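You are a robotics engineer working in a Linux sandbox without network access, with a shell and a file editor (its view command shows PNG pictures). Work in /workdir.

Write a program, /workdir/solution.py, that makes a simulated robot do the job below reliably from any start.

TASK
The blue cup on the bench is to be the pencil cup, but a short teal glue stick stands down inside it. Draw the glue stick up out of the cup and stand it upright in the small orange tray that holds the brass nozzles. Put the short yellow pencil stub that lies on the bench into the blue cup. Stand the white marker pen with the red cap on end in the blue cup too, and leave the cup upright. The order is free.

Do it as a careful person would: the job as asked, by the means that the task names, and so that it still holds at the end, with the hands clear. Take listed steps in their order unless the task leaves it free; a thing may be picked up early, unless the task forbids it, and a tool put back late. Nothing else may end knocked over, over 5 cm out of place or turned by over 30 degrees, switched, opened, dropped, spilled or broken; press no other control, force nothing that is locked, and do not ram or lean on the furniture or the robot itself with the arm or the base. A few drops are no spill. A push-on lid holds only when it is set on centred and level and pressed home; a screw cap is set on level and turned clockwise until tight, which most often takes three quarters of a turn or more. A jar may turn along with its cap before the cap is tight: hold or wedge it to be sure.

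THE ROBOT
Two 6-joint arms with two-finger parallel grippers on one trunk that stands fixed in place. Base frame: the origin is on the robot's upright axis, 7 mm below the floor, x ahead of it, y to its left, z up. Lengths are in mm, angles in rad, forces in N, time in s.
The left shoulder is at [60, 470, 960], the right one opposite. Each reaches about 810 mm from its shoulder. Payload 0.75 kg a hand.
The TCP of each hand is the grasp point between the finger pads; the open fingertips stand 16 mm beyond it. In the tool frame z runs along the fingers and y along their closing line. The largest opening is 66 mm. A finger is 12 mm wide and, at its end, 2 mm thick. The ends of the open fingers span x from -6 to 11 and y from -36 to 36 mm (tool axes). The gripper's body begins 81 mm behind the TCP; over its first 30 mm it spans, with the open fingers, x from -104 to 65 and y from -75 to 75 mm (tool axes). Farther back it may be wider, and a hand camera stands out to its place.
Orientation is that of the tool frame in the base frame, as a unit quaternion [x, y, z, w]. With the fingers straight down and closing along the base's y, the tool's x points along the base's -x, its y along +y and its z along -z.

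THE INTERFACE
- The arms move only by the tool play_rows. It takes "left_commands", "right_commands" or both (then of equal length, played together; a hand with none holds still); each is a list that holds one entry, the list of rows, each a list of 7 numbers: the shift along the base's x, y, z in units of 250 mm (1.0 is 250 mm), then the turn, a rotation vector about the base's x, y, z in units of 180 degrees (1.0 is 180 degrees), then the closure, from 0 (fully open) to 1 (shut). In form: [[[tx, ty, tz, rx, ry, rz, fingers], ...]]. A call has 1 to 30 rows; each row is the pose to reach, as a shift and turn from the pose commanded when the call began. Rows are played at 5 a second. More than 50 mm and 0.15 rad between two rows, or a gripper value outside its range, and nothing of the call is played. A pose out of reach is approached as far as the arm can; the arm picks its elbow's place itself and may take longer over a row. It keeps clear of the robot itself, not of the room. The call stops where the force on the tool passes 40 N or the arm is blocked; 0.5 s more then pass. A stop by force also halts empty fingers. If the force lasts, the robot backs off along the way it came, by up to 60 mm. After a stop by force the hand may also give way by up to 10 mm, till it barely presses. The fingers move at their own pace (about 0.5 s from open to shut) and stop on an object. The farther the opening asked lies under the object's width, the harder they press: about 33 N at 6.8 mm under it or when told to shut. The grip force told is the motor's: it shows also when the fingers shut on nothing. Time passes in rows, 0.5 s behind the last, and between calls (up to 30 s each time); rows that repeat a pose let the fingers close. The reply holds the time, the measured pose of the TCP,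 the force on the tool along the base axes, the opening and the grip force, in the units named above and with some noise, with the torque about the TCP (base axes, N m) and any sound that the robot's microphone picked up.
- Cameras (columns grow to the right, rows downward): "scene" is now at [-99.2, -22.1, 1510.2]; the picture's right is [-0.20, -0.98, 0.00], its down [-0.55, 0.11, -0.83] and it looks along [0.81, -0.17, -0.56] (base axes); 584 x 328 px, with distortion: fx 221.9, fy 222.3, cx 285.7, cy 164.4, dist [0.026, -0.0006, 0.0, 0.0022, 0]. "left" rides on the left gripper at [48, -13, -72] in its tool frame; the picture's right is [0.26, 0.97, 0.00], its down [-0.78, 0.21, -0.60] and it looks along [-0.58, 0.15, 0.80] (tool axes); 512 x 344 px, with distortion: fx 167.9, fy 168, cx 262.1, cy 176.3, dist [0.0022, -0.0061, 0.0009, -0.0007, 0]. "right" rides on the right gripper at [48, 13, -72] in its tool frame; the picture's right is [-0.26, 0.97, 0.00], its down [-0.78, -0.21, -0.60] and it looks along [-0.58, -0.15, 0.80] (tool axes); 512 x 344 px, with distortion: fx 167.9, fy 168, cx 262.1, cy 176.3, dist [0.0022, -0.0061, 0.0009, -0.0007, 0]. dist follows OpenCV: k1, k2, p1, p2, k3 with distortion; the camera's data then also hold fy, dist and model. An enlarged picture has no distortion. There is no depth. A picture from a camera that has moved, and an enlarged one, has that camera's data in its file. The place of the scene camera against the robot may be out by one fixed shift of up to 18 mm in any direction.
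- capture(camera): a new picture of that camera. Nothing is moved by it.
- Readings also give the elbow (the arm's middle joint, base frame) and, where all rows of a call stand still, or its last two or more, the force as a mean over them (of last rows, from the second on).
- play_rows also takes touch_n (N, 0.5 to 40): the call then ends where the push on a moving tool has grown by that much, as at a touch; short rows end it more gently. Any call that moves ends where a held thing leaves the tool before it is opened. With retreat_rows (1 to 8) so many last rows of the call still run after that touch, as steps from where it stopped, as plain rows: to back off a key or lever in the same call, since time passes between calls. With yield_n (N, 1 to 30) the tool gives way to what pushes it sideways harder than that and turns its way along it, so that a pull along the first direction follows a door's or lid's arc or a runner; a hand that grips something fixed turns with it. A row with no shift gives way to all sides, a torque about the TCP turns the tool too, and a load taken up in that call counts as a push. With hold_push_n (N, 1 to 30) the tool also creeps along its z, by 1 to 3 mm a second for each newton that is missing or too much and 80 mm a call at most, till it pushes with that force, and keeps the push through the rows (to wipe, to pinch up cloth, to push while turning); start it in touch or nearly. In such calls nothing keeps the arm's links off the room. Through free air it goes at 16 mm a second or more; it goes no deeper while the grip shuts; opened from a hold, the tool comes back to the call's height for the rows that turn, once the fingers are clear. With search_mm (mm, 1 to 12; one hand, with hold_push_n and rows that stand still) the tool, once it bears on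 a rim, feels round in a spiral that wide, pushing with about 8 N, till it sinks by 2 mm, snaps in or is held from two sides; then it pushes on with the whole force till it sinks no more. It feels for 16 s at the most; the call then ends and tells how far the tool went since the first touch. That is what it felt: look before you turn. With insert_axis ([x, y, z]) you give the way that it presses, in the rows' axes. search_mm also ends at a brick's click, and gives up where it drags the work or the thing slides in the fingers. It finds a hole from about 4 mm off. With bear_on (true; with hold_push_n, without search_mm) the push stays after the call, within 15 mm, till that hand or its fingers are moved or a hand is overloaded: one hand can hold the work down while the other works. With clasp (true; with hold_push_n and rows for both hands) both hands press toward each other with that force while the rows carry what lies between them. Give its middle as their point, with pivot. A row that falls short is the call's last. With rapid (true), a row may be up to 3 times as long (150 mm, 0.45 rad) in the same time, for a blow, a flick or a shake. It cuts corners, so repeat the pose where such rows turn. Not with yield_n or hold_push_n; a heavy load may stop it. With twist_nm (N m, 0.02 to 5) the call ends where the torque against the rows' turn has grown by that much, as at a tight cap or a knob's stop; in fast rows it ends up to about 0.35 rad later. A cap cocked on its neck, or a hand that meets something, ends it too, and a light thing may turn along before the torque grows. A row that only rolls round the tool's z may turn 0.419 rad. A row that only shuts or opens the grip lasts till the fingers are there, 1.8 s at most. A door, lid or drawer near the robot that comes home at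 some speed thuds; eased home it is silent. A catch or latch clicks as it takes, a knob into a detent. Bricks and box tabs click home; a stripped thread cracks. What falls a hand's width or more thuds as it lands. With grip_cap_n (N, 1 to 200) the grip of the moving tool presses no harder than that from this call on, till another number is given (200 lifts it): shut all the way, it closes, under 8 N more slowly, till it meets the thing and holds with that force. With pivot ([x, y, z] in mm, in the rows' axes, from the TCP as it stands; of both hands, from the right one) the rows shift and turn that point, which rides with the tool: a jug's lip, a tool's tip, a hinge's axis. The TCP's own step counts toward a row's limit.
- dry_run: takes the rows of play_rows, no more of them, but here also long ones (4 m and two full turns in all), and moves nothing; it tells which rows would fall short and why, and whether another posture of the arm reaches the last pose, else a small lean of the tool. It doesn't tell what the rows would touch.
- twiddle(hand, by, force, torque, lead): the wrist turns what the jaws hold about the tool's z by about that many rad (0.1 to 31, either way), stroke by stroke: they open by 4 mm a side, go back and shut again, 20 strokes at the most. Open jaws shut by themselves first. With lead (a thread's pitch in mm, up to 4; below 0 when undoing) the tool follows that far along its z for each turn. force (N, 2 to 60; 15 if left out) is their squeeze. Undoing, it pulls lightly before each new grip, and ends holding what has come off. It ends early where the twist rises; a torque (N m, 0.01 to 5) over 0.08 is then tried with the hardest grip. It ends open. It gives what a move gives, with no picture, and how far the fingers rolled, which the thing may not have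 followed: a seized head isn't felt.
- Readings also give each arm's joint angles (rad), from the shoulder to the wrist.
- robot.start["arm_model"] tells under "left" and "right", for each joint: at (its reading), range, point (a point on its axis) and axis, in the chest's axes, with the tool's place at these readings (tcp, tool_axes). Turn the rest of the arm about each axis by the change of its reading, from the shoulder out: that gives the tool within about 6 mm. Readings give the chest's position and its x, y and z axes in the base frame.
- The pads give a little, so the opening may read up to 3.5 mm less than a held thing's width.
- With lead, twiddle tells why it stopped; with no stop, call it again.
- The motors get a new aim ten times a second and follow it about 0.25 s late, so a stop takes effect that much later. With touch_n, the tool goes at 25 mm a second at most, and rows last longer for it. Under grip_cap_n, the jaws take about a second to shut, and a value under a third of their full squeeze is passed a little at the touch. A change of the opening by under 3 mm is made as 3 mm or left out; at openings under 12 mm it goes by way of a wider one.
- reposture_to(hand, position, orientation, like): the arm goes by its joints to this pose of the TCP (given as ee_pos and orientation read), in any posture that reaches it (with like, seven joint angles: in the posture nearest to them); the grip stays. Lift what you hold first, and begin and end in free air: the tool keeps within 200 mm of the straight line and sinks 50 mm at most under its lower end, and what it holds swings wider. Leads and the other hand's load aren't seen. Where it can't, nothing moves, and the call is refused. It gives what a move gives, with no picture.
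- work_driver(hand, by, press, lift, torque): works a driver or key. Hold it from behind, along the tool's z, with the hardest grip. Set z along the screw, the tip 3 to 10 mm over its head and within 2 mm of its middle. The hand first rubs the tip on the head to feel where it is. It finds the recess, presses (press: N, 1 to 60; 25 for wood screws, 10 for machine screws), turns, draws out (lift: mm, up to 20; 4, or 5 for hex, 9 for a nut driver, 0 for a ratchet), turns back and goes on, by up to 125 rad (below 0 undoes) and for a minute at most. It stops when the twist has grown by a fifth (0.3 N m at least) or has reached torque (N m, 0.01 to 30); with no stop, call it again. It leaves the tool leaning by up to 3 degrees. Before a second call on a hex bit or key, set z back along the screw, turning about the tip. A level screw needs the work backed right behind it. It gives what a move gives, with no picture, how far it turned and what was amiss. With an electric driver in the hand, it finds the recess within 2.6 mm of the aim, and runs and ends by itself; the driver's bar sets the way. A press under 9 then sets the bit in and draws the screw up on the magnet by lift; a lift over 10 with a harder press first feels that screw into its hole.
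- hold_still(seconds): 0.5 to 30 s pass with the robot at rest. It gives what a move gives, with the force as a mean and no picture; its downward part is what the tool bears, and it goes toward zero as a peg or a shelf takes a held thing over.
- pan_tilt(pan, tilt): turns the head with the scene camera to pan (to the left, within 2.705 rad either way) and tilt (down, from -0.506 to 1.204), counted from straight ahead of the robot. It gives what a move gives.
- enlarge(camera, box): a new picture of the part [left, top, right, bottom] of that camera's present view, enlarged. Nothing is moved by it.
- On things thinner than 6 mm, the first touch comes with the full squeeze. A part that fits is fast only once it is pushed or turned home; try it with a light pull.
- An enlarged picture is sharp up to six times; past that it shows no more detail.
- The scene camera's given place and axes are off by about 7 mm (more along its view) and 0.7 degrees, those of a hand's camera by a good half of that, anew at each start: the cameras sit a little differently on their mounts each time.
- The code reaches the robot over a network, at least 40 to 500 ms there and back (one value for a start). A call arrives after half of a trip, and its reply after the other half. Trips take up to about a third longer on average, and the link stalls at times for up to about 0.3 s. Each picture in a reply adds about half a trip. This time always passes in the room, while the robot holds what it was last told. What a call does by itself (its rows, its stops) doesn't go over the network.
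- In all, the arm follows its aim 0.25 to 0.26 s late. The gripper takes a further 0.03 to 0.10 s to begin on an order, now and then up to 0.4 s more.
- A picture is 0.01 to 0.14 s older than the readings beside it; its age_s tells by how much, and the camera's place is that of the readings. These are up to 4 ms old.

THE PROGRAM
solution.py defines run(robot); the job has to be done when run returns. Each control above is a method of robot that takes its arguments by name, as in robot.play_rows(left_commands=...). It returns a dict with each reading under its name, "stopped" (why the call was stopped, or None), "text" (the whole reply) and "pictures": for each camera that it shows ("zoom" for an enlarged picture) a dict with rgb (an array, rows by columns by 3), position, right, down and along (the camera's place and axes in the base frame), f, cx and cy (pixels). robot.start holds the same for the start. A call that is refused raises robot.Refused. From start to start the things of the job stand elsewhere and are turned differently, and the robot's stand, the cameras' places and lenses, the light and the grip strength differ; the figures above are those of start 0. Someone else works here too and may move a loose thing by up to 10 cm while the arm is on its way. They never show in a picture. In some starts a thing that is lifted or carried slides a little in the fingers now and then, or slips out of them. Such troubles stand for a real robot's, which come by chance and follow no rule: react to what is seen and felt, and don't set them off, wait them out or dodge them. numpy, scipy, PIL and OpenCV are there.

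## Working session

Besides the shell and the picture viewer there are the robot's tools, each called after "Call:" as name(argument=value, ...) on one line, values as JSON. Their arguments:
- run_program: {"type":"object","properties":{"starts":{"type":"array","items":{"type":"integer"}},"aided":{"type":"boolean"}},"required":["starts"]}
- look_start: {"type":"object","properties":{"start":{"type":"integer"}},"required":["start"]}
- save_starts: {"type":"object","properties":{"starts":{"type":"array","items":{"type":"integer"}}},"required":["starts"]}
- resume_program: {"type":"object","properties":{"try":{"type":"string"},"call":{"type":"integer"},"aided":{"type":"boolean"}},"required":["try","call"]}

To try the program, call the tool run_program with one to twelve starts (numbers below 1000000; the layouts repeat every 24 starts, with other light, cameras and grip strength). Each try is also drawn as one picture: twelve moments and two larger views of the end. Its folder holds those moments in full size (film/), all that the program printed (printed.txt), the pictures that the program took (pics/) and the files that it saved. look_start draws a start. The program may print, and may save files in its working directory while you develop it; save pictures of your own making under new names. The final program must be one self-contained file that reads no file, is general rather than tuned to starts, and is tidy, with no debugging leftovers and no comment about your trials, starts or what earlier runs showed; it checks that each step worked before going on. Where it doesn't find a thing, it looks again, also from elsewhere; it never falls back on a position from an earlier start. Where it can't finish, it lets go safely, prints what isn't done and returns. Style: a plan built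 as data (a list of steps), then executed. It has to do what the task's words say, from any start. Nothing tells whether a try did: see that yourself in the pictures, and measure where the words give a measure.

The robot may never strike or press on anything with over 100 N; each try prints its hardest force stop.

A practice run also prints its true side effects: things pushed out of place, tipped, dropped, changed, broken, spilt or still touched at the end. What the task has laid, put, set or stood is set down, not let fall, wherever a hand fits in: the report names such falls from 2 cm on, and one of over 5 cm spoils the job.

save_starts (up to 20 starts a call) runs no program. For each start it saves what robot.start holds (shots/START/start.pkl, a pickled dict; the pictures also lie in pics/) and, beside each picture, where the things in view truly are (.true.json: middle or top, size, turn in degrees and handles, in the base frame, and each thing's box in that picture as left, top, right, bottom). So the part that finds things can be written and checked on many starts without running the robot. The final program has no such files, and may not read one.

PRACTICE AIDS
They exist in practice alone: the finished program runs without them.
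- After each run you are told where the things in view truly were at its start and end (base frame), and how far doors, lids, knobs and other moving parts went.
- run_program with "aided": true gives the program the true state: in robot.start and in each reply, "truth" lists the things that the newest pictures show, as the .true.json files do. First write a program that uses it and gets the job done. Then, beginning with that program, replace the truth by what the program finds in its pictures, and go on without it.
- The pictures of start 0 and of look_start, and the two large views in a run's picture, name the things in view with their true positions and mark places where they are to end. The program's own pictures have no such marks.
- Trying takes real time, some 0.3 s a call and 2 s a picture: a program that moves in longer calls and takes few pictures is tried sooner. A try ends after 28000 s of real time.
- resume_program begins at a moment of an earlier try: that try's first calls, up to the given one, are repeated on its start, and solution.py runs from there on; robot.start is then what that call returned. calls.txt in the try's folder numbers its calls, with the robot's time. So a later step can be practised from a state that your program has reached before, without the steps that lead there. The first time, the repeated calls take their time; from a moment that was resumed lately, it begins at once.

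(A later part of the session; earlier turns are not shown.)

```bash
cd /workdir && ls && cat build.sh && wc -l parts/* && cat parts/a_geometry.py parts/b_things.py
```

```text
build.sh
dev
parts
pics
runs
sheet.py
shots
solution.py
start0
tab.py
#!/bin/bash
# ./build.sh -> final solution.py ; ./build.sh dev [dev/scen_x.py] -> with logging and overlays (and a test scenario)
cd /workdir
if [ "$1" = dev ]; then cat parts/[a-z]_*.py dev/draw.py dev/hooks.py $2 dev/logwrap.py > solution.py; else cat parts/[a-z]_*.py > solution.py; fi
cat parts/[a-z]_*.py dev/draw.py > dev/sol.py
python3 -c "import ast;ast.parse(open('solution.py').read())" && wc -l solution.py
  142 parts/a_geometry.py
  140 parts/b_things.py
  160 parts/c_vision.py
  354 parts/d_world.py
  203 parts/e_arm.py
  229 parts/f_eyes.py
  158 parts/g_grasp.py
  280 parts/h_job.py
 1666 total
"""Move the glue stick from the blue cup to the orange tray, then put the pencil stub and the marker into the cup.

One Kalman filter holds the places of the things together with the errors of the cameras and arms. Each picture
updates it by fitting the known outlines of the things and of the fingertips. Lengths are in mm, angles in rad.
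"""
from contextlib import suppress
from copy import deepcopy
from dataclasses import dataclass
from functools import partial
from itertools import product
from typing import Callable

import cv2
import numpy as np
from scipy.spatial import KDTree
from scipy.spatial.transform import Rotation

SIDES = ("left", "right")
UP = np.array([0.0, 0.0, 1.0])


class Trouble(Exception):
    """A step did not go as it should."""


class Missing(Trouble):
    """A thing can't be found."""


# ---------------------------------------------------------------------------------------------------- geometry

def norm(v):
    return np.linalg.norm(v, axis=-1)


def unit(v):
    return v / norm(v)[..., None]


def turn(rotvec):
    return Rotation.from_rotvec(rotvec).as_matrix()


def turn_y(angle):
    return turn(np.multiply.outer(angle, [0.0, 1.0, 0.0]))


def turn_z(angle):
    return turn(np.multiply.outer(angle, UP))


def rotvec_of(axes):
    return Rotation.from_matrix(axes).as_rotvec()


def frame(axes=np.eye(3), origin=(0.0, 0.0, 0.0)):
    """One or many 4 x 4 poses."""
    axes, origin = np.asarray(axes), np.asarray(origin)
    pose = np.zeros(np.broadcast_shapes(axes.shape[:-2], origin.shape[:-1]) + (4, 4))
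    pose[..., :3, :3], pose[..., :3, 3], pose[..., 3, 3] = axes, origin, 1.0
    return pose


def shift(by):
    return frame(origin=by)


def twist(six):
    return frame(turn(six[3:]), six[:3])


def inv(pose):
    return np.linalg.inv(pose)


def apply(pose, points):
    """Points (n x 3) carried by one or many poses."""
    return points @ np.swapaxes(pose[..., :3, :3], -1, -2) + pose[..., None, :3, 3]


def between(start, end, shares):
    """Poses on the straight way from one pose to another."""
    rotvec = rotvec_of(end[:3, :3] @ start[:3, :3].T)
    return frame(turn(np.outer(shares, rotvec)) @ start[:3, :3],
                 start[:3, 3] + np.outer(shares, end[:3, 3] - start[:3, 3]))


def backed(tool, by):
    return tool @ shift(-by * UP)


def raised(pose, by):
    return shift(by * UP) @ pose


def shortfall(value, wanted, scale):
    return (np.maximum(wanted - value, 0) / scale) ** 2


def tilt_of(pose):
    """The angle between a pose's z axis and straight up."""
    return np.arccos(np.clip(pose[2, 2], -1, 1))


def lies(pose):
    return abs(pose[2, 2]) < 0.2


class Chain:
    """Kinematics of one arm. Its joints: waist, shoulder, elbow, forearm roll, wrist pitch, wrist roll."""

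    def __init__(self, start, side):
        model = start["arm_model"][side]
        points = np.array(model["point"])
        upper = points[3] - points[1]
        self.sign = np.sign(model["axis"][0][2])
        self.range = np.array(model["range"])[[0, 1, 3, 4, 5, 6]]
        self.shoulder = points[1] + start["chest position"]
        self.upper, self.fore, self.hand = norm(upper), norm(points[5] - points[3]), norm(model["tcp"] - points[5])
        self.crook = np.arctan2(upper @ turn_z(self.sign * model["at"][0])[:, 0], upper[2]) - model["at"][1]

    def elbow(self, q):
        return self.shoulder + self.upper * (turn_z(self.sign * q[..., 0]) @ turn_y(q[..., 1] + self.crook))[..., 2]

    def forward(self, q):
        fore = turn_z(self.sign * q[..., 0]) @ turn_y(q[..., 1] + q[..., 2])
        tool = fore @ turn_z(self.sign * q[..., 3]) @ turn_y(q[..., 4]) @ turn_z(self.sign * q[..., 5])
        return frame(tool, self.elbow(q) + self.fore * fore[..., 2] + self.hand * tool[..., 2])

    def inverse(self, pose):
        """Joint angles with the elbow up. A pose out of reach gives a straight elbow."""
        wrist = pose[..., :3, 3] - self.hand * pose[..., :3, 2] - self.shoulder
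        span = norm(wrist)
        bearing = np.arctan2(wrist[..., 1], wrist[..., 0])
        bend = np.arccos(np.clip((span ** 2 - self.upper ** 2 - self.fore ** 2) / (2 * self.upper * self.fore), -1, 1))
        lean = (np.arccos(wrist[..., 2] / span)
                - np.arctan2(self.fore * np.sin(bend), self.upper + self.fore * np.cos(bend)))
        rest = np.swapaxes(turn_z(bearing) @ turn_y(lean + bend), -1, -2) @ pose[..., :3, :3]
        return np.stack([self.sign * bearing, lean - self.crook, bend + self.crook,
                         self.sign * np.arctan2(rest[..., 1, 2], rest[..., 0, 2]),
                         np.arccos(np.clip(rest[..., 2, 2], -1, 1)),
                         self.sign * np.arctan2(rest[..., 2, 1], -rest[..., 2, 0])], axis=-1)


# ------------------------------------------------------------------------------------------------------ shapes

def lathe(profile, sides=36):
    """Corners of a round body from its (radius, height) pairs."""
    angles = np.arange(sides) * 2 * np.pi / sides
    return np.array([[r * np.cos(a), r * np.sin(a), z] for r, z in profile for a in angles])


def slab(half_x, half_y, corner, levels, steps=5):
    """Corners of a box with rounded upright edges from its (inset, height) pairs."""
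    return np.array([[sx * (half_x - corner + (corner - inset) * np.cos(a)),
                      sy * (half_y - corner + (corner - inset) * np.sin(a)), z]
                     for (inset, z), sx, sy, a in product(levels, (-1, 1), (-1, 1), np.linspace(0, np.pi / 2, steps))])


def block(*spans):
    """Points along the edges of a box."""
    points = np.array(list(product(*(np.linspace(*span, int(np.ptp(span) / 13) + 2) for span in spans))))
    return points[(points[..., None] == spans).sum(axis=(1, 2)) >= 2]


def outside(*gaps):
    """Signed distance to a box, from the signed gaps along its axes."""
    gaps = np.stack(gaps, axis=-1)
    return norm(np.maximum(gaps, 0)) + np.minimum(gaps.max(axis=-1), 0)


def spins(count, whole=2 * np.pi):
    return frame(turn_z(np.arange(count) * whole / count))


def disc(radius, spacing):
    """Level grid points round the origin."""
    marks = np.arange(-int(radius / spacing), int(radius / spacing) + 1) * spacing
    points = np.array(list(product(marks, marks, [0.0])))
    return points[norm(points) <= radius]


@dataclass(eq=False, repr=False)
class Thing:
    """A thing in its own frame: the origin is in the middle of its foot and z runs along its length."""
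    name: str
    hull: np.ndarray
    bands: tuple    # (height up to which it holds, colour), from the foot on

    def __post_init__(self):
        self.half_x, self.half_y, self.length = self.hull.max(axis=0)

    def colours(self, heights):
        tops, names = zip(*self.bands)
        return np.array(names)[np.searchsorted(tops[:-1], heights)]

    def spine(self, pose, count=2):
        """Points along its axis, from foot to head."""
        return apply(pose, np.outer(np.linspace(0, self.length, count), UP))


@dataclass(eq=False, repr=False)
class Rod(Thing):
    grips: tuple        # how far below its upper end the fingertips may take it, best first
    end_costs: tuple    # for standing it on its foot and, if that is allowed, on its head

    @property
    def round(self):
        return self.half_x > 0.9 * self.half_y

    def ends(self):
        """Its frames with the origin in an end that it may stand on."""
        return np.array([frame(), frame(np.diag([1, -1, -1]), self.length * UP)])[:len(self.end_costs)]

    def postures(self):
        lying = spins(32) @ frame(turn_y(np.pi / 2), self.half_x * UP)
        return np.concatenate([lying, [frame()]]) if self.length < 5 * 2 * self.half_x else lying

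    def distance(self, p):
        return outside(norm(p[..., :2]) - self.half_y, np.abs(p[..., 2] - self.length / 2) - self.length / 2)


class Cup(Thing):
    floor = 9.0

    def postures(self):
        return spins(1)

    def room(self, p):
        """How far points lie inside the wall, seen from above."""
        return 30.5 + 5.0 * np.clip(p[..., 2] / self.length, 0, 1) - norm(p[..., :2])

    def distance(self, p):
        return outside(np.abs(self.room(p) + 1.4) - 1.4, p[..., 2] - self.length)


class Tray(Thing):
    floor = 3.0

    def postures(self):
        return spins(16, np.pi)

    def room(self, p):
        """How far points lie inside the wall, seen from above."""
        return -outside(np.abs(p[..., 0]) - 45.5, np.abs(p[..., 1]) - 35.5)

    def distance(self, p):
        return outside(np.abs(self.room(p) + 2.2) - 2.2, p[..., 2] - self.length)


CUP = Cup("cup", lathe([(33.2, 0), (38.2, 74.2), (37.6, 75)], 48), ((75, "blue"),))
TRAY = Tray("tray", slab(50, 39.8, 6, [(3, 0), (2, 1), (0, 24.5), (0.5, 25)]), ((25, "orange"),))
GLUE = Rod("glue stick", lathe([(11.5, 0), (12.3, 1), (12.3, 93), (11.6, 95.5), (9.5, 97), (5, 97.5)]),
           ((59, "white"), (97, "teal")), grips=(27, 22), end_costs=(0,))
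PENCIL = Rod("pencil stub", slab(3.3, 6.5, 1.5, [(0, 0), (0, 62)], 2), ((62, "yellow"),),
             grips=(10,), end_costs=(0, 0))
MARKER = Rod("marker pen", lathe([(7.4, 0), (8.3, 1), (9, 130.5), (6.5, 135)], 24),
             ((8, "red"), (86, "white"), (135, "red")), grips=(42, 28, 14), end_costs=(0, 3))
VESSELS = (CUP, TRAY)
PRESS_RADIUS = 55.0

FULL_OPENING = 66.0
TIP = np.array([3.9, 0.0, 16.0])    # the middle between the fingertips, in the tool frame


def finger_wedge(sign, opening):
    """Corners of the last 41 mm of a finger, in the tool frame."""
    sections = [(5.05, -0.2, 16), (5.05, 0.6, 16), (19.0, 3.6, -25), (13.75, 17.6, -25)]
    return np.array([[TIP[0] + way * half, sign * (opening / 2 + y), z] for half, y, z in sections for way in (-1, 1)])


def hand_parts(side, opening):
    """Points on the convex parts of a hand, in the tool frame."""
    camera_side = -1 if side == "left" else 1
    parts = [block((-27, 33), (-75, 75), (-81, -108)), block((-32, 32), (-32, 32), (-108, -225)),
             block((-110, -30), (-24, 24), (-98, -160)),
             block((40, 65), (camera_side, 27 * camera_side), (-68, -95))]
    for sign in (-1, 1):
        wedge = finger_wedge(sign, opening)
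        parts.append(np.concatenate([wedge[:4] + share * (wedge[4:] - wedge[:4]) for share in np.linspace(0, 1.4, 10)]))
        parts.append(block((-23, 31), (sign * (opening / 2 + 4), sign * (opening / 2 + 26)), (-38, -81)))
    return parts
```

```bash
cd /workdir && cat parts/c_vision.py
```

```text
# ---------------------------------------------------------------------------------------------------- pictures

def sample(image, pixels):
    """An image's values at an n x m grid of pixel places."""
    pixels = pixels.astype(np.float32)
    return cv2.remap(image, pixels[..., 0], pixels[..., 1], cv2.INTER_LINEAR, borderMode=cv2.BORDER_REPLICATE)


def ramp(value, zero, one):
    return np.clip((value - zero) / (one - zero), 0, 1)


@dataclass
class Outline:
    """Points along the silhouette of a body."""
    points: np.ndarray     # in the body's frame
    pixels: np.ndarray
    normals: np.ndarray    # outward, in the picture
    scales: np.ndarray     # pixels a millimetre
    colours: np.ndarray    # the name of the colour that lies inside

    def __len__(self):
        return len(self.points)

    def only(self, keep):
        return Outline(self.points[keep], self.pixels[keep], self.normals[keep], self.scales[keep], self.colours[keep])


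class Lens:
    """The pinhole model of a picture."""

    def __init__(self, picture):
        self.focal = np.array([picture["f"], picture.get("fy", picture["f"])])
        self.centre = np.array([picture["cx"], picture["cy"]]) - 0.5
        self.size = np.array(picture["rgb"].shape[1::-1])
        axes = np.array([picture["right"], picture["down"], picture["along"]]).T
        self.told_pose = frame(Rotation.from_matrix(axes).as_matrix(), picture["position"])

    def project(self, points):
        return points[..., :2] / np.maximum(points[..., 2:], 1.0) * self.focal + self.centre

    def ray(self, pixel):
        return np.append((pixel - self.centre) / self.focal, 1.0)

    def contains(self, pixels):
        return ((pixels > 4) & (pixels < self.size - 5)).all(axis=-1)

    def cover(self, bodies, margin):
        """A mask of the convex bodies, given by their points in the camera's frame."""
        mask = np.zeros(self.size[::-1], np.uint8)
        for points in bodies:
            points = points[points[:, 2] > 12]
            if len(points) > 2:
                corners = cv2.convexHull(np.clip(self.project(points), -2e4, 2e4).astype(np.int32))
                cv2.fillConvexPoly(mask, corners, 1)
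                cv2.polylines(mask, [corners], True, 1, int(2 * margin) + 1)
        return mask

    def outline(self, pose, thing, count=60):
        """The silhouette of a convex thing whose pose in the camera's frame is given."""
        pixels = self.project(apply(pose, thing.hull))
        first = cv2.convexHull(pixels.astype(np.float32), returnPoints=False)[:, 0]
        second = np.roll(first, -1)
        sides = pixels[second] - pixels[first]
        ends = np.cumsum(norm(sides))
        marks = (np.arange(count) + 0.5) * ends[-1] / count
        side = np.searchsorted(ends, marks)
        back = ((ends[side] - marks) / norm(sides[side]))[:, None]
        points = thing.hull[first[side]] * back + thing.hull[second[side]] * (1 - back)
        seen = apply(pose, points)
        line = Outline(points, self.project(seen), unit(sides[side, ::-1] * [1, -1]),
                       self.focal[0] / np.maximum(seen[:, 2], 1.0), thing.colours(points[:, 2]))
        return line.only(self.contains(line.pixels) & (seen[:, 2] > 25))


class View(Lens):
    """A picture without distortion. Its colours are judged against the bench's wood, which takes the light out."""

    def __init__(self, camera, picture):
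        super().__init__(picture)
        self.camera = camera
        self.rgb = np.ascontiguousarray(picture["rgb"], np.uint8)
        if picture.get("dist") is not None:
            matrix = np.array([[self.focal[0], 0, self.centre[0]], [0, self.focal[1], self.centre[1]], [0, 0, 1]])
            self.rgb = cv2.undistort(self.rgb, matrix, np.array(picture["dist"], float))
        self.robot = self.vessel_edges = self.contrast = self.maps = None

    def develop(self, robot, things, bench):
        """Work out the colour maps, given masks of the robot, the known things and the bench round them."""
        image = cv2.GaussianBlur(self.rgb.astype(np.float32), (0, 0), 0.9)
        hue, saturation, value = cv2.split(cv2.cvtColor(image, cv2.COLOR_RGB2HSV))
        wooden = (hue > 15) & (hue < 65) & (saturation > 0.2) & (saturation < 0.7) & (value > 45) & (value < 250)
        wooden &= (robot | things) == 0
        wooden = next(mask for mask in (wooden & (bench > 0), wooden, value >= np.median(value)) if mask.sum() > 800)
        wood = np.median(image[wooden & (value >= np.median(value[wooden]))], axis=0)
        relative = np.log((image + 5) / (wood + 5))
        light = relative[..., 1]
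        warm, cool = relative[..., 0] - light, relative[..., 2] - light
        maps = dict(blue=(0.55 * ramp(warm, -0.05, -0.18) + 0.45 * ramp(warm, -0.25, -0.5)) * ramp(cool, -0.15, 0.0),
                    orange=ramp(warm, 0.12, 0.34) * ramp(cool, 0.4, 0.2),
                    yellow=(ramp(cool + 3 * warm, -0.12, -0.45) * ramp(cool - warm, 0.2, 0.05)
                            * (0.45 * ramp(light, -2.2, -1.6) + 0.55 * ramp(light, -1.1, -0.6))),
                    red=ramp(warm, 0.2, 0.5) * ramp(cool + 0.8 * warm, -0.05, 0.2),
                    white=(ramp(cool - np.minimum(warm, 0), 0.06, 0.2) * ramp(np.abs(warm + 0.1), 0.5, 0.3)
                           * ramp(light, -1.9, -1.3)),
                    green=ramp(warm + np.abs(cool), -0.05, -0.2) * ramp(cool, 0.45, 0.3) * ramp(light, 0.2, -0.05),
                    wood=(np.abs(warm) < 0.08) & (np.abs(cool) < 0.13) & (light > -0.8),
                    brass=-(warm + cool))
        maps["teal"] = maps["blue"] * ramp(cool + 0.3 * warm, 0.6, 0.15)
        self.robot, self.wood = robot, wood
        self.maps = {name: likeness.astype(np.float32) for name, likeness in maps.items()}
        tint = (image - 0.8 * (image @ unit(wood))[..., None] * unit(wood)) * (200 / norm(wood))
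        self.contrast = np.dstack([tint, 14 * relative[..., 0], 20 * cool])

    def open_at(self, pixels):
        return self.contains(pixels) & (sample(self.robot, pixels[:, None])[:, 0] == 0)

    def like(self, line, pixels):
        """How well an n x m grid of pixels has the colours of an outline's n points."""
        values = np.zeros(pixels.shape[:2], np.float32)
        for colour in np.unique(line.colours):
            rows = line.colours == colour
            values[rows] = sample(self.maps[colour], pixels[rows])
        return values

    def best_slide(self, thing, line, reach):
        """The slide within reach that best puts an outline round its colours, and its score up to 1."""
        depth = np.maximum(np.clip(0.45 * thing.half_x, 2, 4) * line.scales, 1.2)[:, None]
        steps = int(min(reach / np.median(depth) * 2, 14))
        slides = np.array(list(product(range(-steps, steps + 1), repeat=2))) * reach / max(steps, 1)
        sides = [(line.pixels + way * depth * line.normals)[:, None] + slides for way in (-1, 1)]
        inner, outer = (self.like(line, side) for side in sides)
        step = norm(sample(self.contrast, sides[0]) - sample(self.contrast, sides[1]))
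        scores = inner - outer + 0.6 * np.minimum(inner, outer) * ramp(step, 4, 16)
        if isinstance(thing, Rod):
            scores *= 1 - 0.5 * sample(self.vessel_edges, line.pixels[:, None] + slides)
        scores = scores.mean(axis=0)
        best = np.argmax(scores - 0.08 * (norm(slides) / max(reach, 1)) ** 2)
        return slides[best], scores[best]

    def edges(self, line, reach, leniency):
        """Where an outline's colours end along its normals: the pixels, and which of them were found.

        With leniency a strong edge counts whatever its colours; a vessel's wall mirrors the bench.
        """
        offsets = np.arange(-np.ceil(reach) - 3, np.ceil(reach) + 3.25, 0.5)
        grid = line.pixels[:, None] + offsets[:, None] * line.normals[:, None]
        contrast, like = sample(self.contrast, grid), self.like(line, grid)
        offsets = offsets[6:-6]
        step = norm(contrast[:, 8:-4] - contrast[:, 4:-8]) + 12 * (like[:, 4:-8] - like[:, 8:-4])
        inner = np.maximum(like[:, :-12], like[:, 3:-9])
        ending = np.maximum(ramp(inner - like[:, 12:], 0.08, 0.45), np.maximum(0.3 * inner, leniency))
        score = (step * ending * np.exp(-0.5 * (offsets / reach) ** 2))[:, 1:-1]
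        score *= (step[:, 1:-1] >= step[:, :-2]) & (step[:, 1:-1] > step[:, 2:])
        rows, peak = np.arange(len(line)), score.argmax(axis=1) + 1
        before, top, after = (step[rows, peak + k] for k in (-1, 0, 1))
        offset = offsets[peak] + np.clip(0.25 * (before - after) / np.minimum(before - 2 * top + after, -1e-6), -1, 1)
        return line.pixels + offset[:, None] * line.normals, score.max(axis=1) > 2.0
```

```bash
cd /workdir && cat parts/d_world.py
```

```text
# --------------------------------------------------------------------------------------------- what is believed

SCENE_ERROR = (12, 12, 14, 0.01, 0.01, 0.008)
MOUNT_ERROR = (0.7, 0.7, 1.2, 0.004, 0.004, 0.004)    # what is left once the fingers have been seen
JOINT_ERROR = (0.02, 0.01, 0.012, 0.05, 0.04, 0.045)
ROOT_ERROR = (5, 4, 4)
FLEX_ERROR = np.array([1.8, 1.8, 1.8, 0.006, 0.006, 0.006])    # the part that changes with the posture
RESTING = np.array([15, 15, 0.2, 0.003, 0.003, 0.2])
STANDING = np.array([3, 3, 0.5, 0.015, 0.015, 0.01])
LEANING = np.array([3, 3, 1.5, 0.08, 0.08, 0.3])
CREEP = np.array([0.5, 0.5, 0, 0, 0, 0.006])
GRIPPED = np.array([3, 0.8, 3, 0.025, 0.08, 0.025])
SLIDING = np.array([3, 0.3, 3, 0.012, 0.06, 0.012])


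class Belief:
    """A Gaussian over named blocks of small corrections."""

    def __init__(self):
        self.slots, self.mean, self.cov = {}, np.zeros(0), np.zeros((0, 0))

    def reset(self, name, spread):
        if name not in self.slots:
            self.slots[name] = len(self.mean) + np.arange(len(spread))
            self.mean, self.cov = np.pad(self.mean, (0, len(spread))), np.pad(self.cov, (0, len(spread)))
        self.loosen(name, spread, keep=0.0)

    def loosen(self, name, spread, keep=1.0):
        slot = self.slots[name]
        self.mean[slot] *= keep
        self.cov[slot] *= keep
        self.cov[:, slot] *= keep
        self.cov[slot, slot] += np.square(spread)

    def tie(self, name, function):
        """Let the first entries of a block err along with a function of the whole state."""
        mixing = np.eye(len(self.mean))
        slopes = (np.array([function(self.mean + nudge) for nudge in 1e-5 * mixing]) - function(self.mean)).T * 1e5
        mixing[self.slots[name][:len(slopes)]] += slopes
        self.cov = mixing @ self.cov @ mixing.T

    def of(self, name, mean=None):
        return (self.mean if mean is None else mean)[self.slots[name]]


@dataclass
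class Berth:
    """Where a thing is: pose = parent @ shift(anchor) @ correction @ rest."""
    parent: object    # "bench", a vessel, or the side of the hand that holds it
    anchor: np.ndarray
    rest: np.ndarray
    clutter: np.ndarray    # points, in its own frame, where small parts were seen or felt in it

    def add_clutter(self, points):
        self.clutter = np.concatenate([self.clutter, points])


@dataclass
class Fit:
    mean: np.ndarray
    cov: np.ndarray
    strain: float    # how unlikely the change is, as a squared Mahalanobis distance
    shown: dict      # for each thing, the share of its outline that should show
    matched: dict    # ... and the share of that which was found

    def shows(self, thing):
        return self.shown.get(thing, 0) > 0.15

    def confirms(self, thing):
        return self.shows(thing) and self.matched[thing] > 0.55

    def refutes(self, thing):
        return self.shown.get(thing, 0) > 0.25 and self.matched[thing] < 0.4

    def merit(self):
        return sum(self.shown[thing] * (self.matched[thing] - 0.5) for thing in self.shown) - self.strain / 200


class World:
    """The believed places of the bench, the things, the hands and the cameras."""

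    def __init__(self, start):
        self.chains = {side: Chain(start, side) for side in SIDES}
        self.joints, self.openings, self.berths = {}, {}, {}
        self.read(start)
        self.joints_at_look = dict(self.joints)
        self.mounts = {side: inv(self.chains[side].forward(self.joints[side])) @ Lens(start["pictures"][side]).told_pose
                       for side in SIDES}
        self.level = None    # the bench's height, once it is known
        self.press = None    # the middle of the tall green press, once it is known
        self.belief = Belief()
        self.belief.reset("scene", SCENE_ERROR)
        self.belief.reset("bench", [30])
        for side in SIDES:
            for name, spread in dict(mount=MOUNT_ERROR, joints=JOINT_ERROR, root=ROOT_ERROR, flex=FLEX_ERROR).items():
                self.belief.reset((side, name), spread)

    def read(self, reply):
        for side in SIDES:
            pose = frame(Rotation.from_quat(reply[side + "_orientation"]).as_matrix(), reply[side + "_ee_pos"])
            self.joints[side] = self.chains[side].inverse(pose)
            self.openings[side] = reply[side + "_grip_width"]

    def bench(self, mean=None):
        return (self.level or 0.0) + self.belief.of("bench", mean)[0]

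    def snapshot(self):
        return dict(self.berths), deepcopy(self.belief)

    def restore(self, snapshot):
        self.berths, self.belief = snapshot

    def tool(self, side, joints=None, mean=None):
        """Where the tool truly is when the joints read so."""
        root, offsets, flex = (self.belief.of((side, name), mean) for name in ("root", "joints", "flex"))
        joints = self.joints[side] if joints is None else joints
        return shift(root) @ self.chains[side].forward(joints + offsets) @ twist(flex)

    def joints_for(self, side, pose):
        """What the joints have to read for the tool to be truly there."""
        root, offsets, flex = (self.belief.of((side, name)) for name in ("root", "joints", "flex"))
        return self.chains[side].inverse(shift(-root) @ pose @ inv(twist(flex))) - offsets

    def eye(self, camera, lens, mean=None):
        if camera == "scene":
            return lens.told_pose @ twist(self.belief.of("scene", mean))
        return self.tool(camera, mean=mean) @ self.mounts[camera] @ twist(self.belief.of((camera, "mount"), mean))

    def parent_pose(self, parent, mean=None):
        if parent in VESSELS:
            return self.pose(parent, mean)
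        return self.tool(parent, mean=mean) if parent in SIDES else shift(self.bench(mean) * UP)

    def put(self, thing, pose, spread, source, side=None, pivot=0.0):
        """Believe a thing to be at a pose, and its turn to be unsure about the point at the height pivot.

        source gives, for a state, the frame against which the pose is known; the thing shares that frame's error.
        """
        parent = side or self.ground_under(thing, pose)
        local = inv(self.parent_pose(parent)) @ pose
        anchor = local[:3, 3] + pivot * local[:3, 2]
        self.berths[thing] = Berth(parent, anchor, shift(-anchor) @ local, np.zeros((0, 3)))
        self.belief.reset(thing.name, spread)
        known = inv(source(mean=None)) @ pose
        self.belief.tie(thing.name, lambda mean: (inv(self.parent_pose(parent, mean)) @ source(mean=mean) @ known)[:2, 3])

    def grasped(self, rod, side):
        """The closing fingers have centred a rod between them and turned it square to their closing line."""
        tool = self.tool(side)
        local = inv(tool) @ self.pose(rod)
        pivot = (TIP - local[:3, 3]) @ local[:3, 2]
        middle = (local[:3, 3] + pivot * local[:3, 2]) * [1, 0, 1]
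        along, across = unit(local[:3, 2] * [1, 0, 1]), np.array([0, np.copysign(1, local[1, 1]), 0])
        axes = np.stack([np.cross(across, along), across, along], axis=1)
        self.put(rod, tool @ frame(axes, middle - pivot * along), GRIPPED, partial(self.tool, side), side, pivot)

    def contents(self, vessel):
        return [thing for thing, berth in self.berths.items() if berth.parent is vessel]

    def forget(self, thing):
        """Drop a thing, and what is in it, from the belief."""
        for other in (*self.contents(thing), thing):
            self.berths.pop(other, None)

    def doubt(self):
        """Give up some certainty about the arms and the head, so that a wrong belief can mend."""
        self.belief.loosen("scene", 0.15 * np.array(SCENE_ERROR))
        self.belief.loosen("bench", [2])
        for side in SIDES:
            self.belief.loosen((side, "joints"), 0.5 * np.array(JOINT_ERROR), keep=0.87)

    def pose(self, thing, mean=None):
        berth = self.berths[thing]
        correction = twist(self.belief.of(thing.name, mean))
        return self.parent_pose(berth.parent, mean) @ shift(berth.anchor) @ correction @ berth.rest

    def held_by(self, side):
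        return next((thing for thing, berth in self.berths.items() if berth.parent == side), None)

    def vessel_of(self, thing):
        parent = self.berths[thing].parent
        return parent if parent in VESSELS else None

    def ground_under(self, thing, pose):
        """The vessel in which a thing's lower end is at a pose, or else the bench."""
        for vessel in VESSELS:
            if vessel in self.berths and thing not in VESSELS:
                low = min(thing.spine(inv(self.pose(vessel)) @ pose), key=lambda end: end[2])
                if vessel.room(low) > 0 and low[2] < vessel.length - 5:
                    return vessel
        return "bench"

    def within_reach(self, point):
        return any(150 < norm(point - chain.shoulder) < 850 for chain in self.chains.values())

    def distance(self, points, but=(), mean=None):
        """How far points are from the nearest known thing."""
        flat = points.reshape(-1, 3)
        gaps = [thing.distance(apply(inv(self.pose(thing, mean)), flat)) for thing in self.berths if thing not in but]
        return np.min(gaps + [np.full(len(flat), 1e3)], axis=0).reshape(points.shape[:-1])

    def robot_parts(self, side):
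        """The convex parts of a hand and its forearm, in the base frame."""
        tool, chain = self.tool(side), self.chains[side]
        cube = block(*[(-24, 24)] * 3)
        forearm = np.concatenate([cube + chain.elbow(self.joints[side]), cube + tool[:3, 3] - chain.hand * tool[:3, 2]])
        return [forearm] + [apply(tool, part) for part in hand_parts(side, self.openings[side])]

    def view(self, camera, picture):
        """Make a picture ready for use, and allow for what may have changed since the last one."""
        view = View(camera, picture)
        if camera in SIDES:
            self.joints[camera] = self.chains[camera].inverse(view.told_pose @ inv(self.mounts[camera]))
        for side in SIDES:
            moved = norm(self.joints[side] - self.joints_at_look[side])
            if moved > 0.008:
                keep = 0.96 * np.exp(-moved)
                self.belief.loosen((side, "flex"), FLEX_ERROR * np.sqrt(1 - keep ** 2), keep)
                self.joints_at_look[side] = self.joints[side]
                for thing, berth in self.berths.items():
                    self.belief.loosen(thing.name, SLIDING if berth.parent == side else CREEP)
        to_camera = inv(self.eye(camera, view))
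        parts = [part for side in SIDES for part in self.robot_parts(side)[-4 * (side == camera):]]
        margin = view.focal[0] * (0.007 if camera == "scene" else 0.025)
        bodies = {thing: apply(to_camera @ self.pose(thing), thing.hull) for thing in self.berths}
        grounds = [apply(to_camera, np.append(self.pose(thing)[:2, 3], self.bench()) + disc(150, 15)) for thing in bodies]
        view.develop(view.cover([apply(to_camera, part) for part in parts], margin),
                     view.cover(bodies.values(), margin), view.cover(grounds, 0))
        vessels = view.cover([bodies[vessel] for vessel in VESSELS if vessel in bodies], 0)
        view.vessel_edges = cv2.morphologyEx(vessels, cv2.MORPH_GRADIENT, np.ones((11, 11), np.uint8))
        return view

    def in_sight(self, view, points, but=(), mean=None):
        """Which points (base frame) the picture shows, past the robot and the things."""
        eye = self.eye(view.camera, view, mean)
        local = apply(inv(eye), points)
        shares = np.minimum(np.arange(1.5, 170, 3.0) / norm(local)[:, None], 1)
        if self.held_by(view.camera) not in (None, *but):
            shares = np.c_[shares, np.maximum(1 - shares[:, 20::2], shares[:, :1])]
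        rays = points[:, None] + shares[..., None] * (eye[:3, 3] - points)[:, None]
        blocked = (self.distance(rays, but, mean) < 0.5).any(axis=1)
        return view.open_at(view.project(local)) & (local[:, 2] > 25) & ~blocked

    def outline(self, view, thing, pose, count, mean=None):
        """The part of a thing's outline that should show at a pose.

        Deep in the cup, white is lost in the dark. From afar, the glue stick's stripe would pass for its foot.
        """
        line = view.outline(inv(self.eye(view.camera, view, mean)) @ pose, thing, count)
        if thing is GLUE and view.camera == "scene":
            line = line.only(line.points[:, 2] > 3)
        if CUP in self.berths:
            inside = apply(inv(self.pose(CUP, mean)) @ pose, line.points)
            line = line.only((line.colours != "white") | (CUP.room(inside) < 0) | (inside[:, 2] > 44))
        return line.only(self.in_sight(view, apply(pose, line.points), [thing], mean)) if len(line) else line

    def fit(self, view, things):
        """The belief that best explains the outlines of these things in a picture. Nothing is changed by it."""
        queue = [Track(self, view, thing) for thing in sorted(things, key=lambda thing: -thing.half_y)]
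        prior, mean, cov, tracks = inv(self.belief.cov), self.belief.mean, self.belief.cov, []

        def improve(looseness):
            information, pull = prior.copy(), prior @ (self.belief.mean - mean)
            for track in tracks:
                slopes, misses, weights = track.measure(mean, looseness)
                information[np.ix_(track.slot, track.slot)] += slopes.T @ (slopes * weights[:, None])
                pull[track.slot] += slopes.T @ (misses * weights)
            return mean + np.linalg.solve(information, pull), inv(information)

        for newcomer in queue:
            if newcomer.begin(mean, cov):
                tracks.append(newcomer)
                for looseness in (5.0, 3.5):
                    mean, cov = improve(looseness)
        for looseness in (2.2, 1.5, 1.0, 1.0):
            mean, cov = improve(looseness)
        change = mean - self.belief.mean
        return Fit(mean, (cov + cov.T) / 2, change @ prior @ change,
                   {track.thing: track.shown for track in tracks}, {track.thing: track.matched for track in tracks})

    def accept(self, fit):
        self.belief.mean, self.belief.cov = fit.mean, fit.cov

    def observe(self, view):
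        """Learn from a picture. Things that aren't where they should be are left out of it."""
        things = list(self.berths)
        first = fit = self.fit(view, things)
        things = [thing for thing in things if thing in fit.shown]
        while things and (fit.strain > 45 or any(fit.matched[thing] < 0.5 for thing in things)):
            trials = [(self.fit(view, [other for other in things if other is not thing]), thing) for thing in things]
            fit, odd = max(trials, key=lambda trial: trial[0].merit())
            things.remove(odd)
        self.accept(fit)
        for thing in first.shown:
            if thing not in fit.shown:
                fit.shown[thing], fit.matched[thing] = first.shown[thing], 0.0
        return fit


class Track:
    """One outline that is being fitted in one picture."""
    COUNT = 60

    def __init__(self, world, view, thing):
        self.world, self.view, self.thing = world, view, thing
        blocks = [thing.name, (world.vessel_of(thing) or thing).name, "bench", "scene"]
        blocks += [(side, name) for side in SIDES if side in (view.camera, world.berths[thing].parent)
                   for name in ("mount", "joints", "root", "flex")]
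        self.slot = np.unique(np.concatenate([world.belief.slots[name] for name in blocks]))
        self.rates, self.slide = None, np.zeros(2)
        self.shown = self.matched = 0.0

    def pose(self, mean):
        """The thing's pose in the camera's frame."""
        return inv(self.world.eye(self.view.camera, self.view, mean)) @ self.world.pose(self.thing, mean)

    def outline(self, mean):
        return self.world.outline(self.view, self.thing, self.world.pose(self.thing, mean), self.COUNT, mean)

    def slopes(self, line, mean):
        """How the outline's points move along their normals with each unknown."""
        points = apply(self.pose(mean), line.points)
        moves = (self.view.project(points + 1e-4 * apply(self.rates, line.points)) - self.view.project(points)) * 1e4
        return (moves * line.normals).sum(axis=-1).T

    def begin(self, mean, cov):
        """Find roughly where the outline lies; False if too little of it is in view."""
        line = self.outline(mean)
        if len(line) < 6 or np.median(line.scales) * self.thing.half_y < 2.5:
            return False
        self.rates = (np.array([self.pose(mean + nudge) for nudge in 1e-5 * np.eye(len(mean))[self.slot]])
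                      - self.pose(mean)) * 1e5
        slopes = self.slopes(line, mean)
        spread = np.sqrt(np.einsum("ij,jk,ik->i", slopes, cov[np.ix_(self.slot, self.slot)], slopes).max())
        self.slide = self.view.best_slide(self.thing, line, 3 * spread)[0]
        return True

    def measure(self, mean, looseness):
        """Slopes, misses and weights of the edges that are found near the outline."""
        line = self.outline(mean)
        self.shown, self.matched = len(line) / self.COUNT, 0.0
        if not len(line):
            return np.zeros((0, len(self.slot))), np.zeros(0), np.zeros(0)
        noise = 0.45 + 0.35 * line.scales
        expected, line.pixels = line.pixels, line.pixels + self.slide
        hits, found = self.view.edges(line, 1 + 2.2 * looseness * np.median(noise), 0.15 * (self.thing in VESSELS))
        found &= self.view.open_at(hits)
        oddness = ((hits - line.pixels) * line.normals).sum(axis=1) / (noise * looseness)
        self.slide = np.zeros(2)
        self.matched = np.mean(found & (np.abs(oddness) < 2))
        weights = 0.2 * found / noise ** 2 / (1 + oddness ** 2)
        return self.slopes(line, mean), ((hits - expected) * line.normals).sum(axis=1), weights
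```

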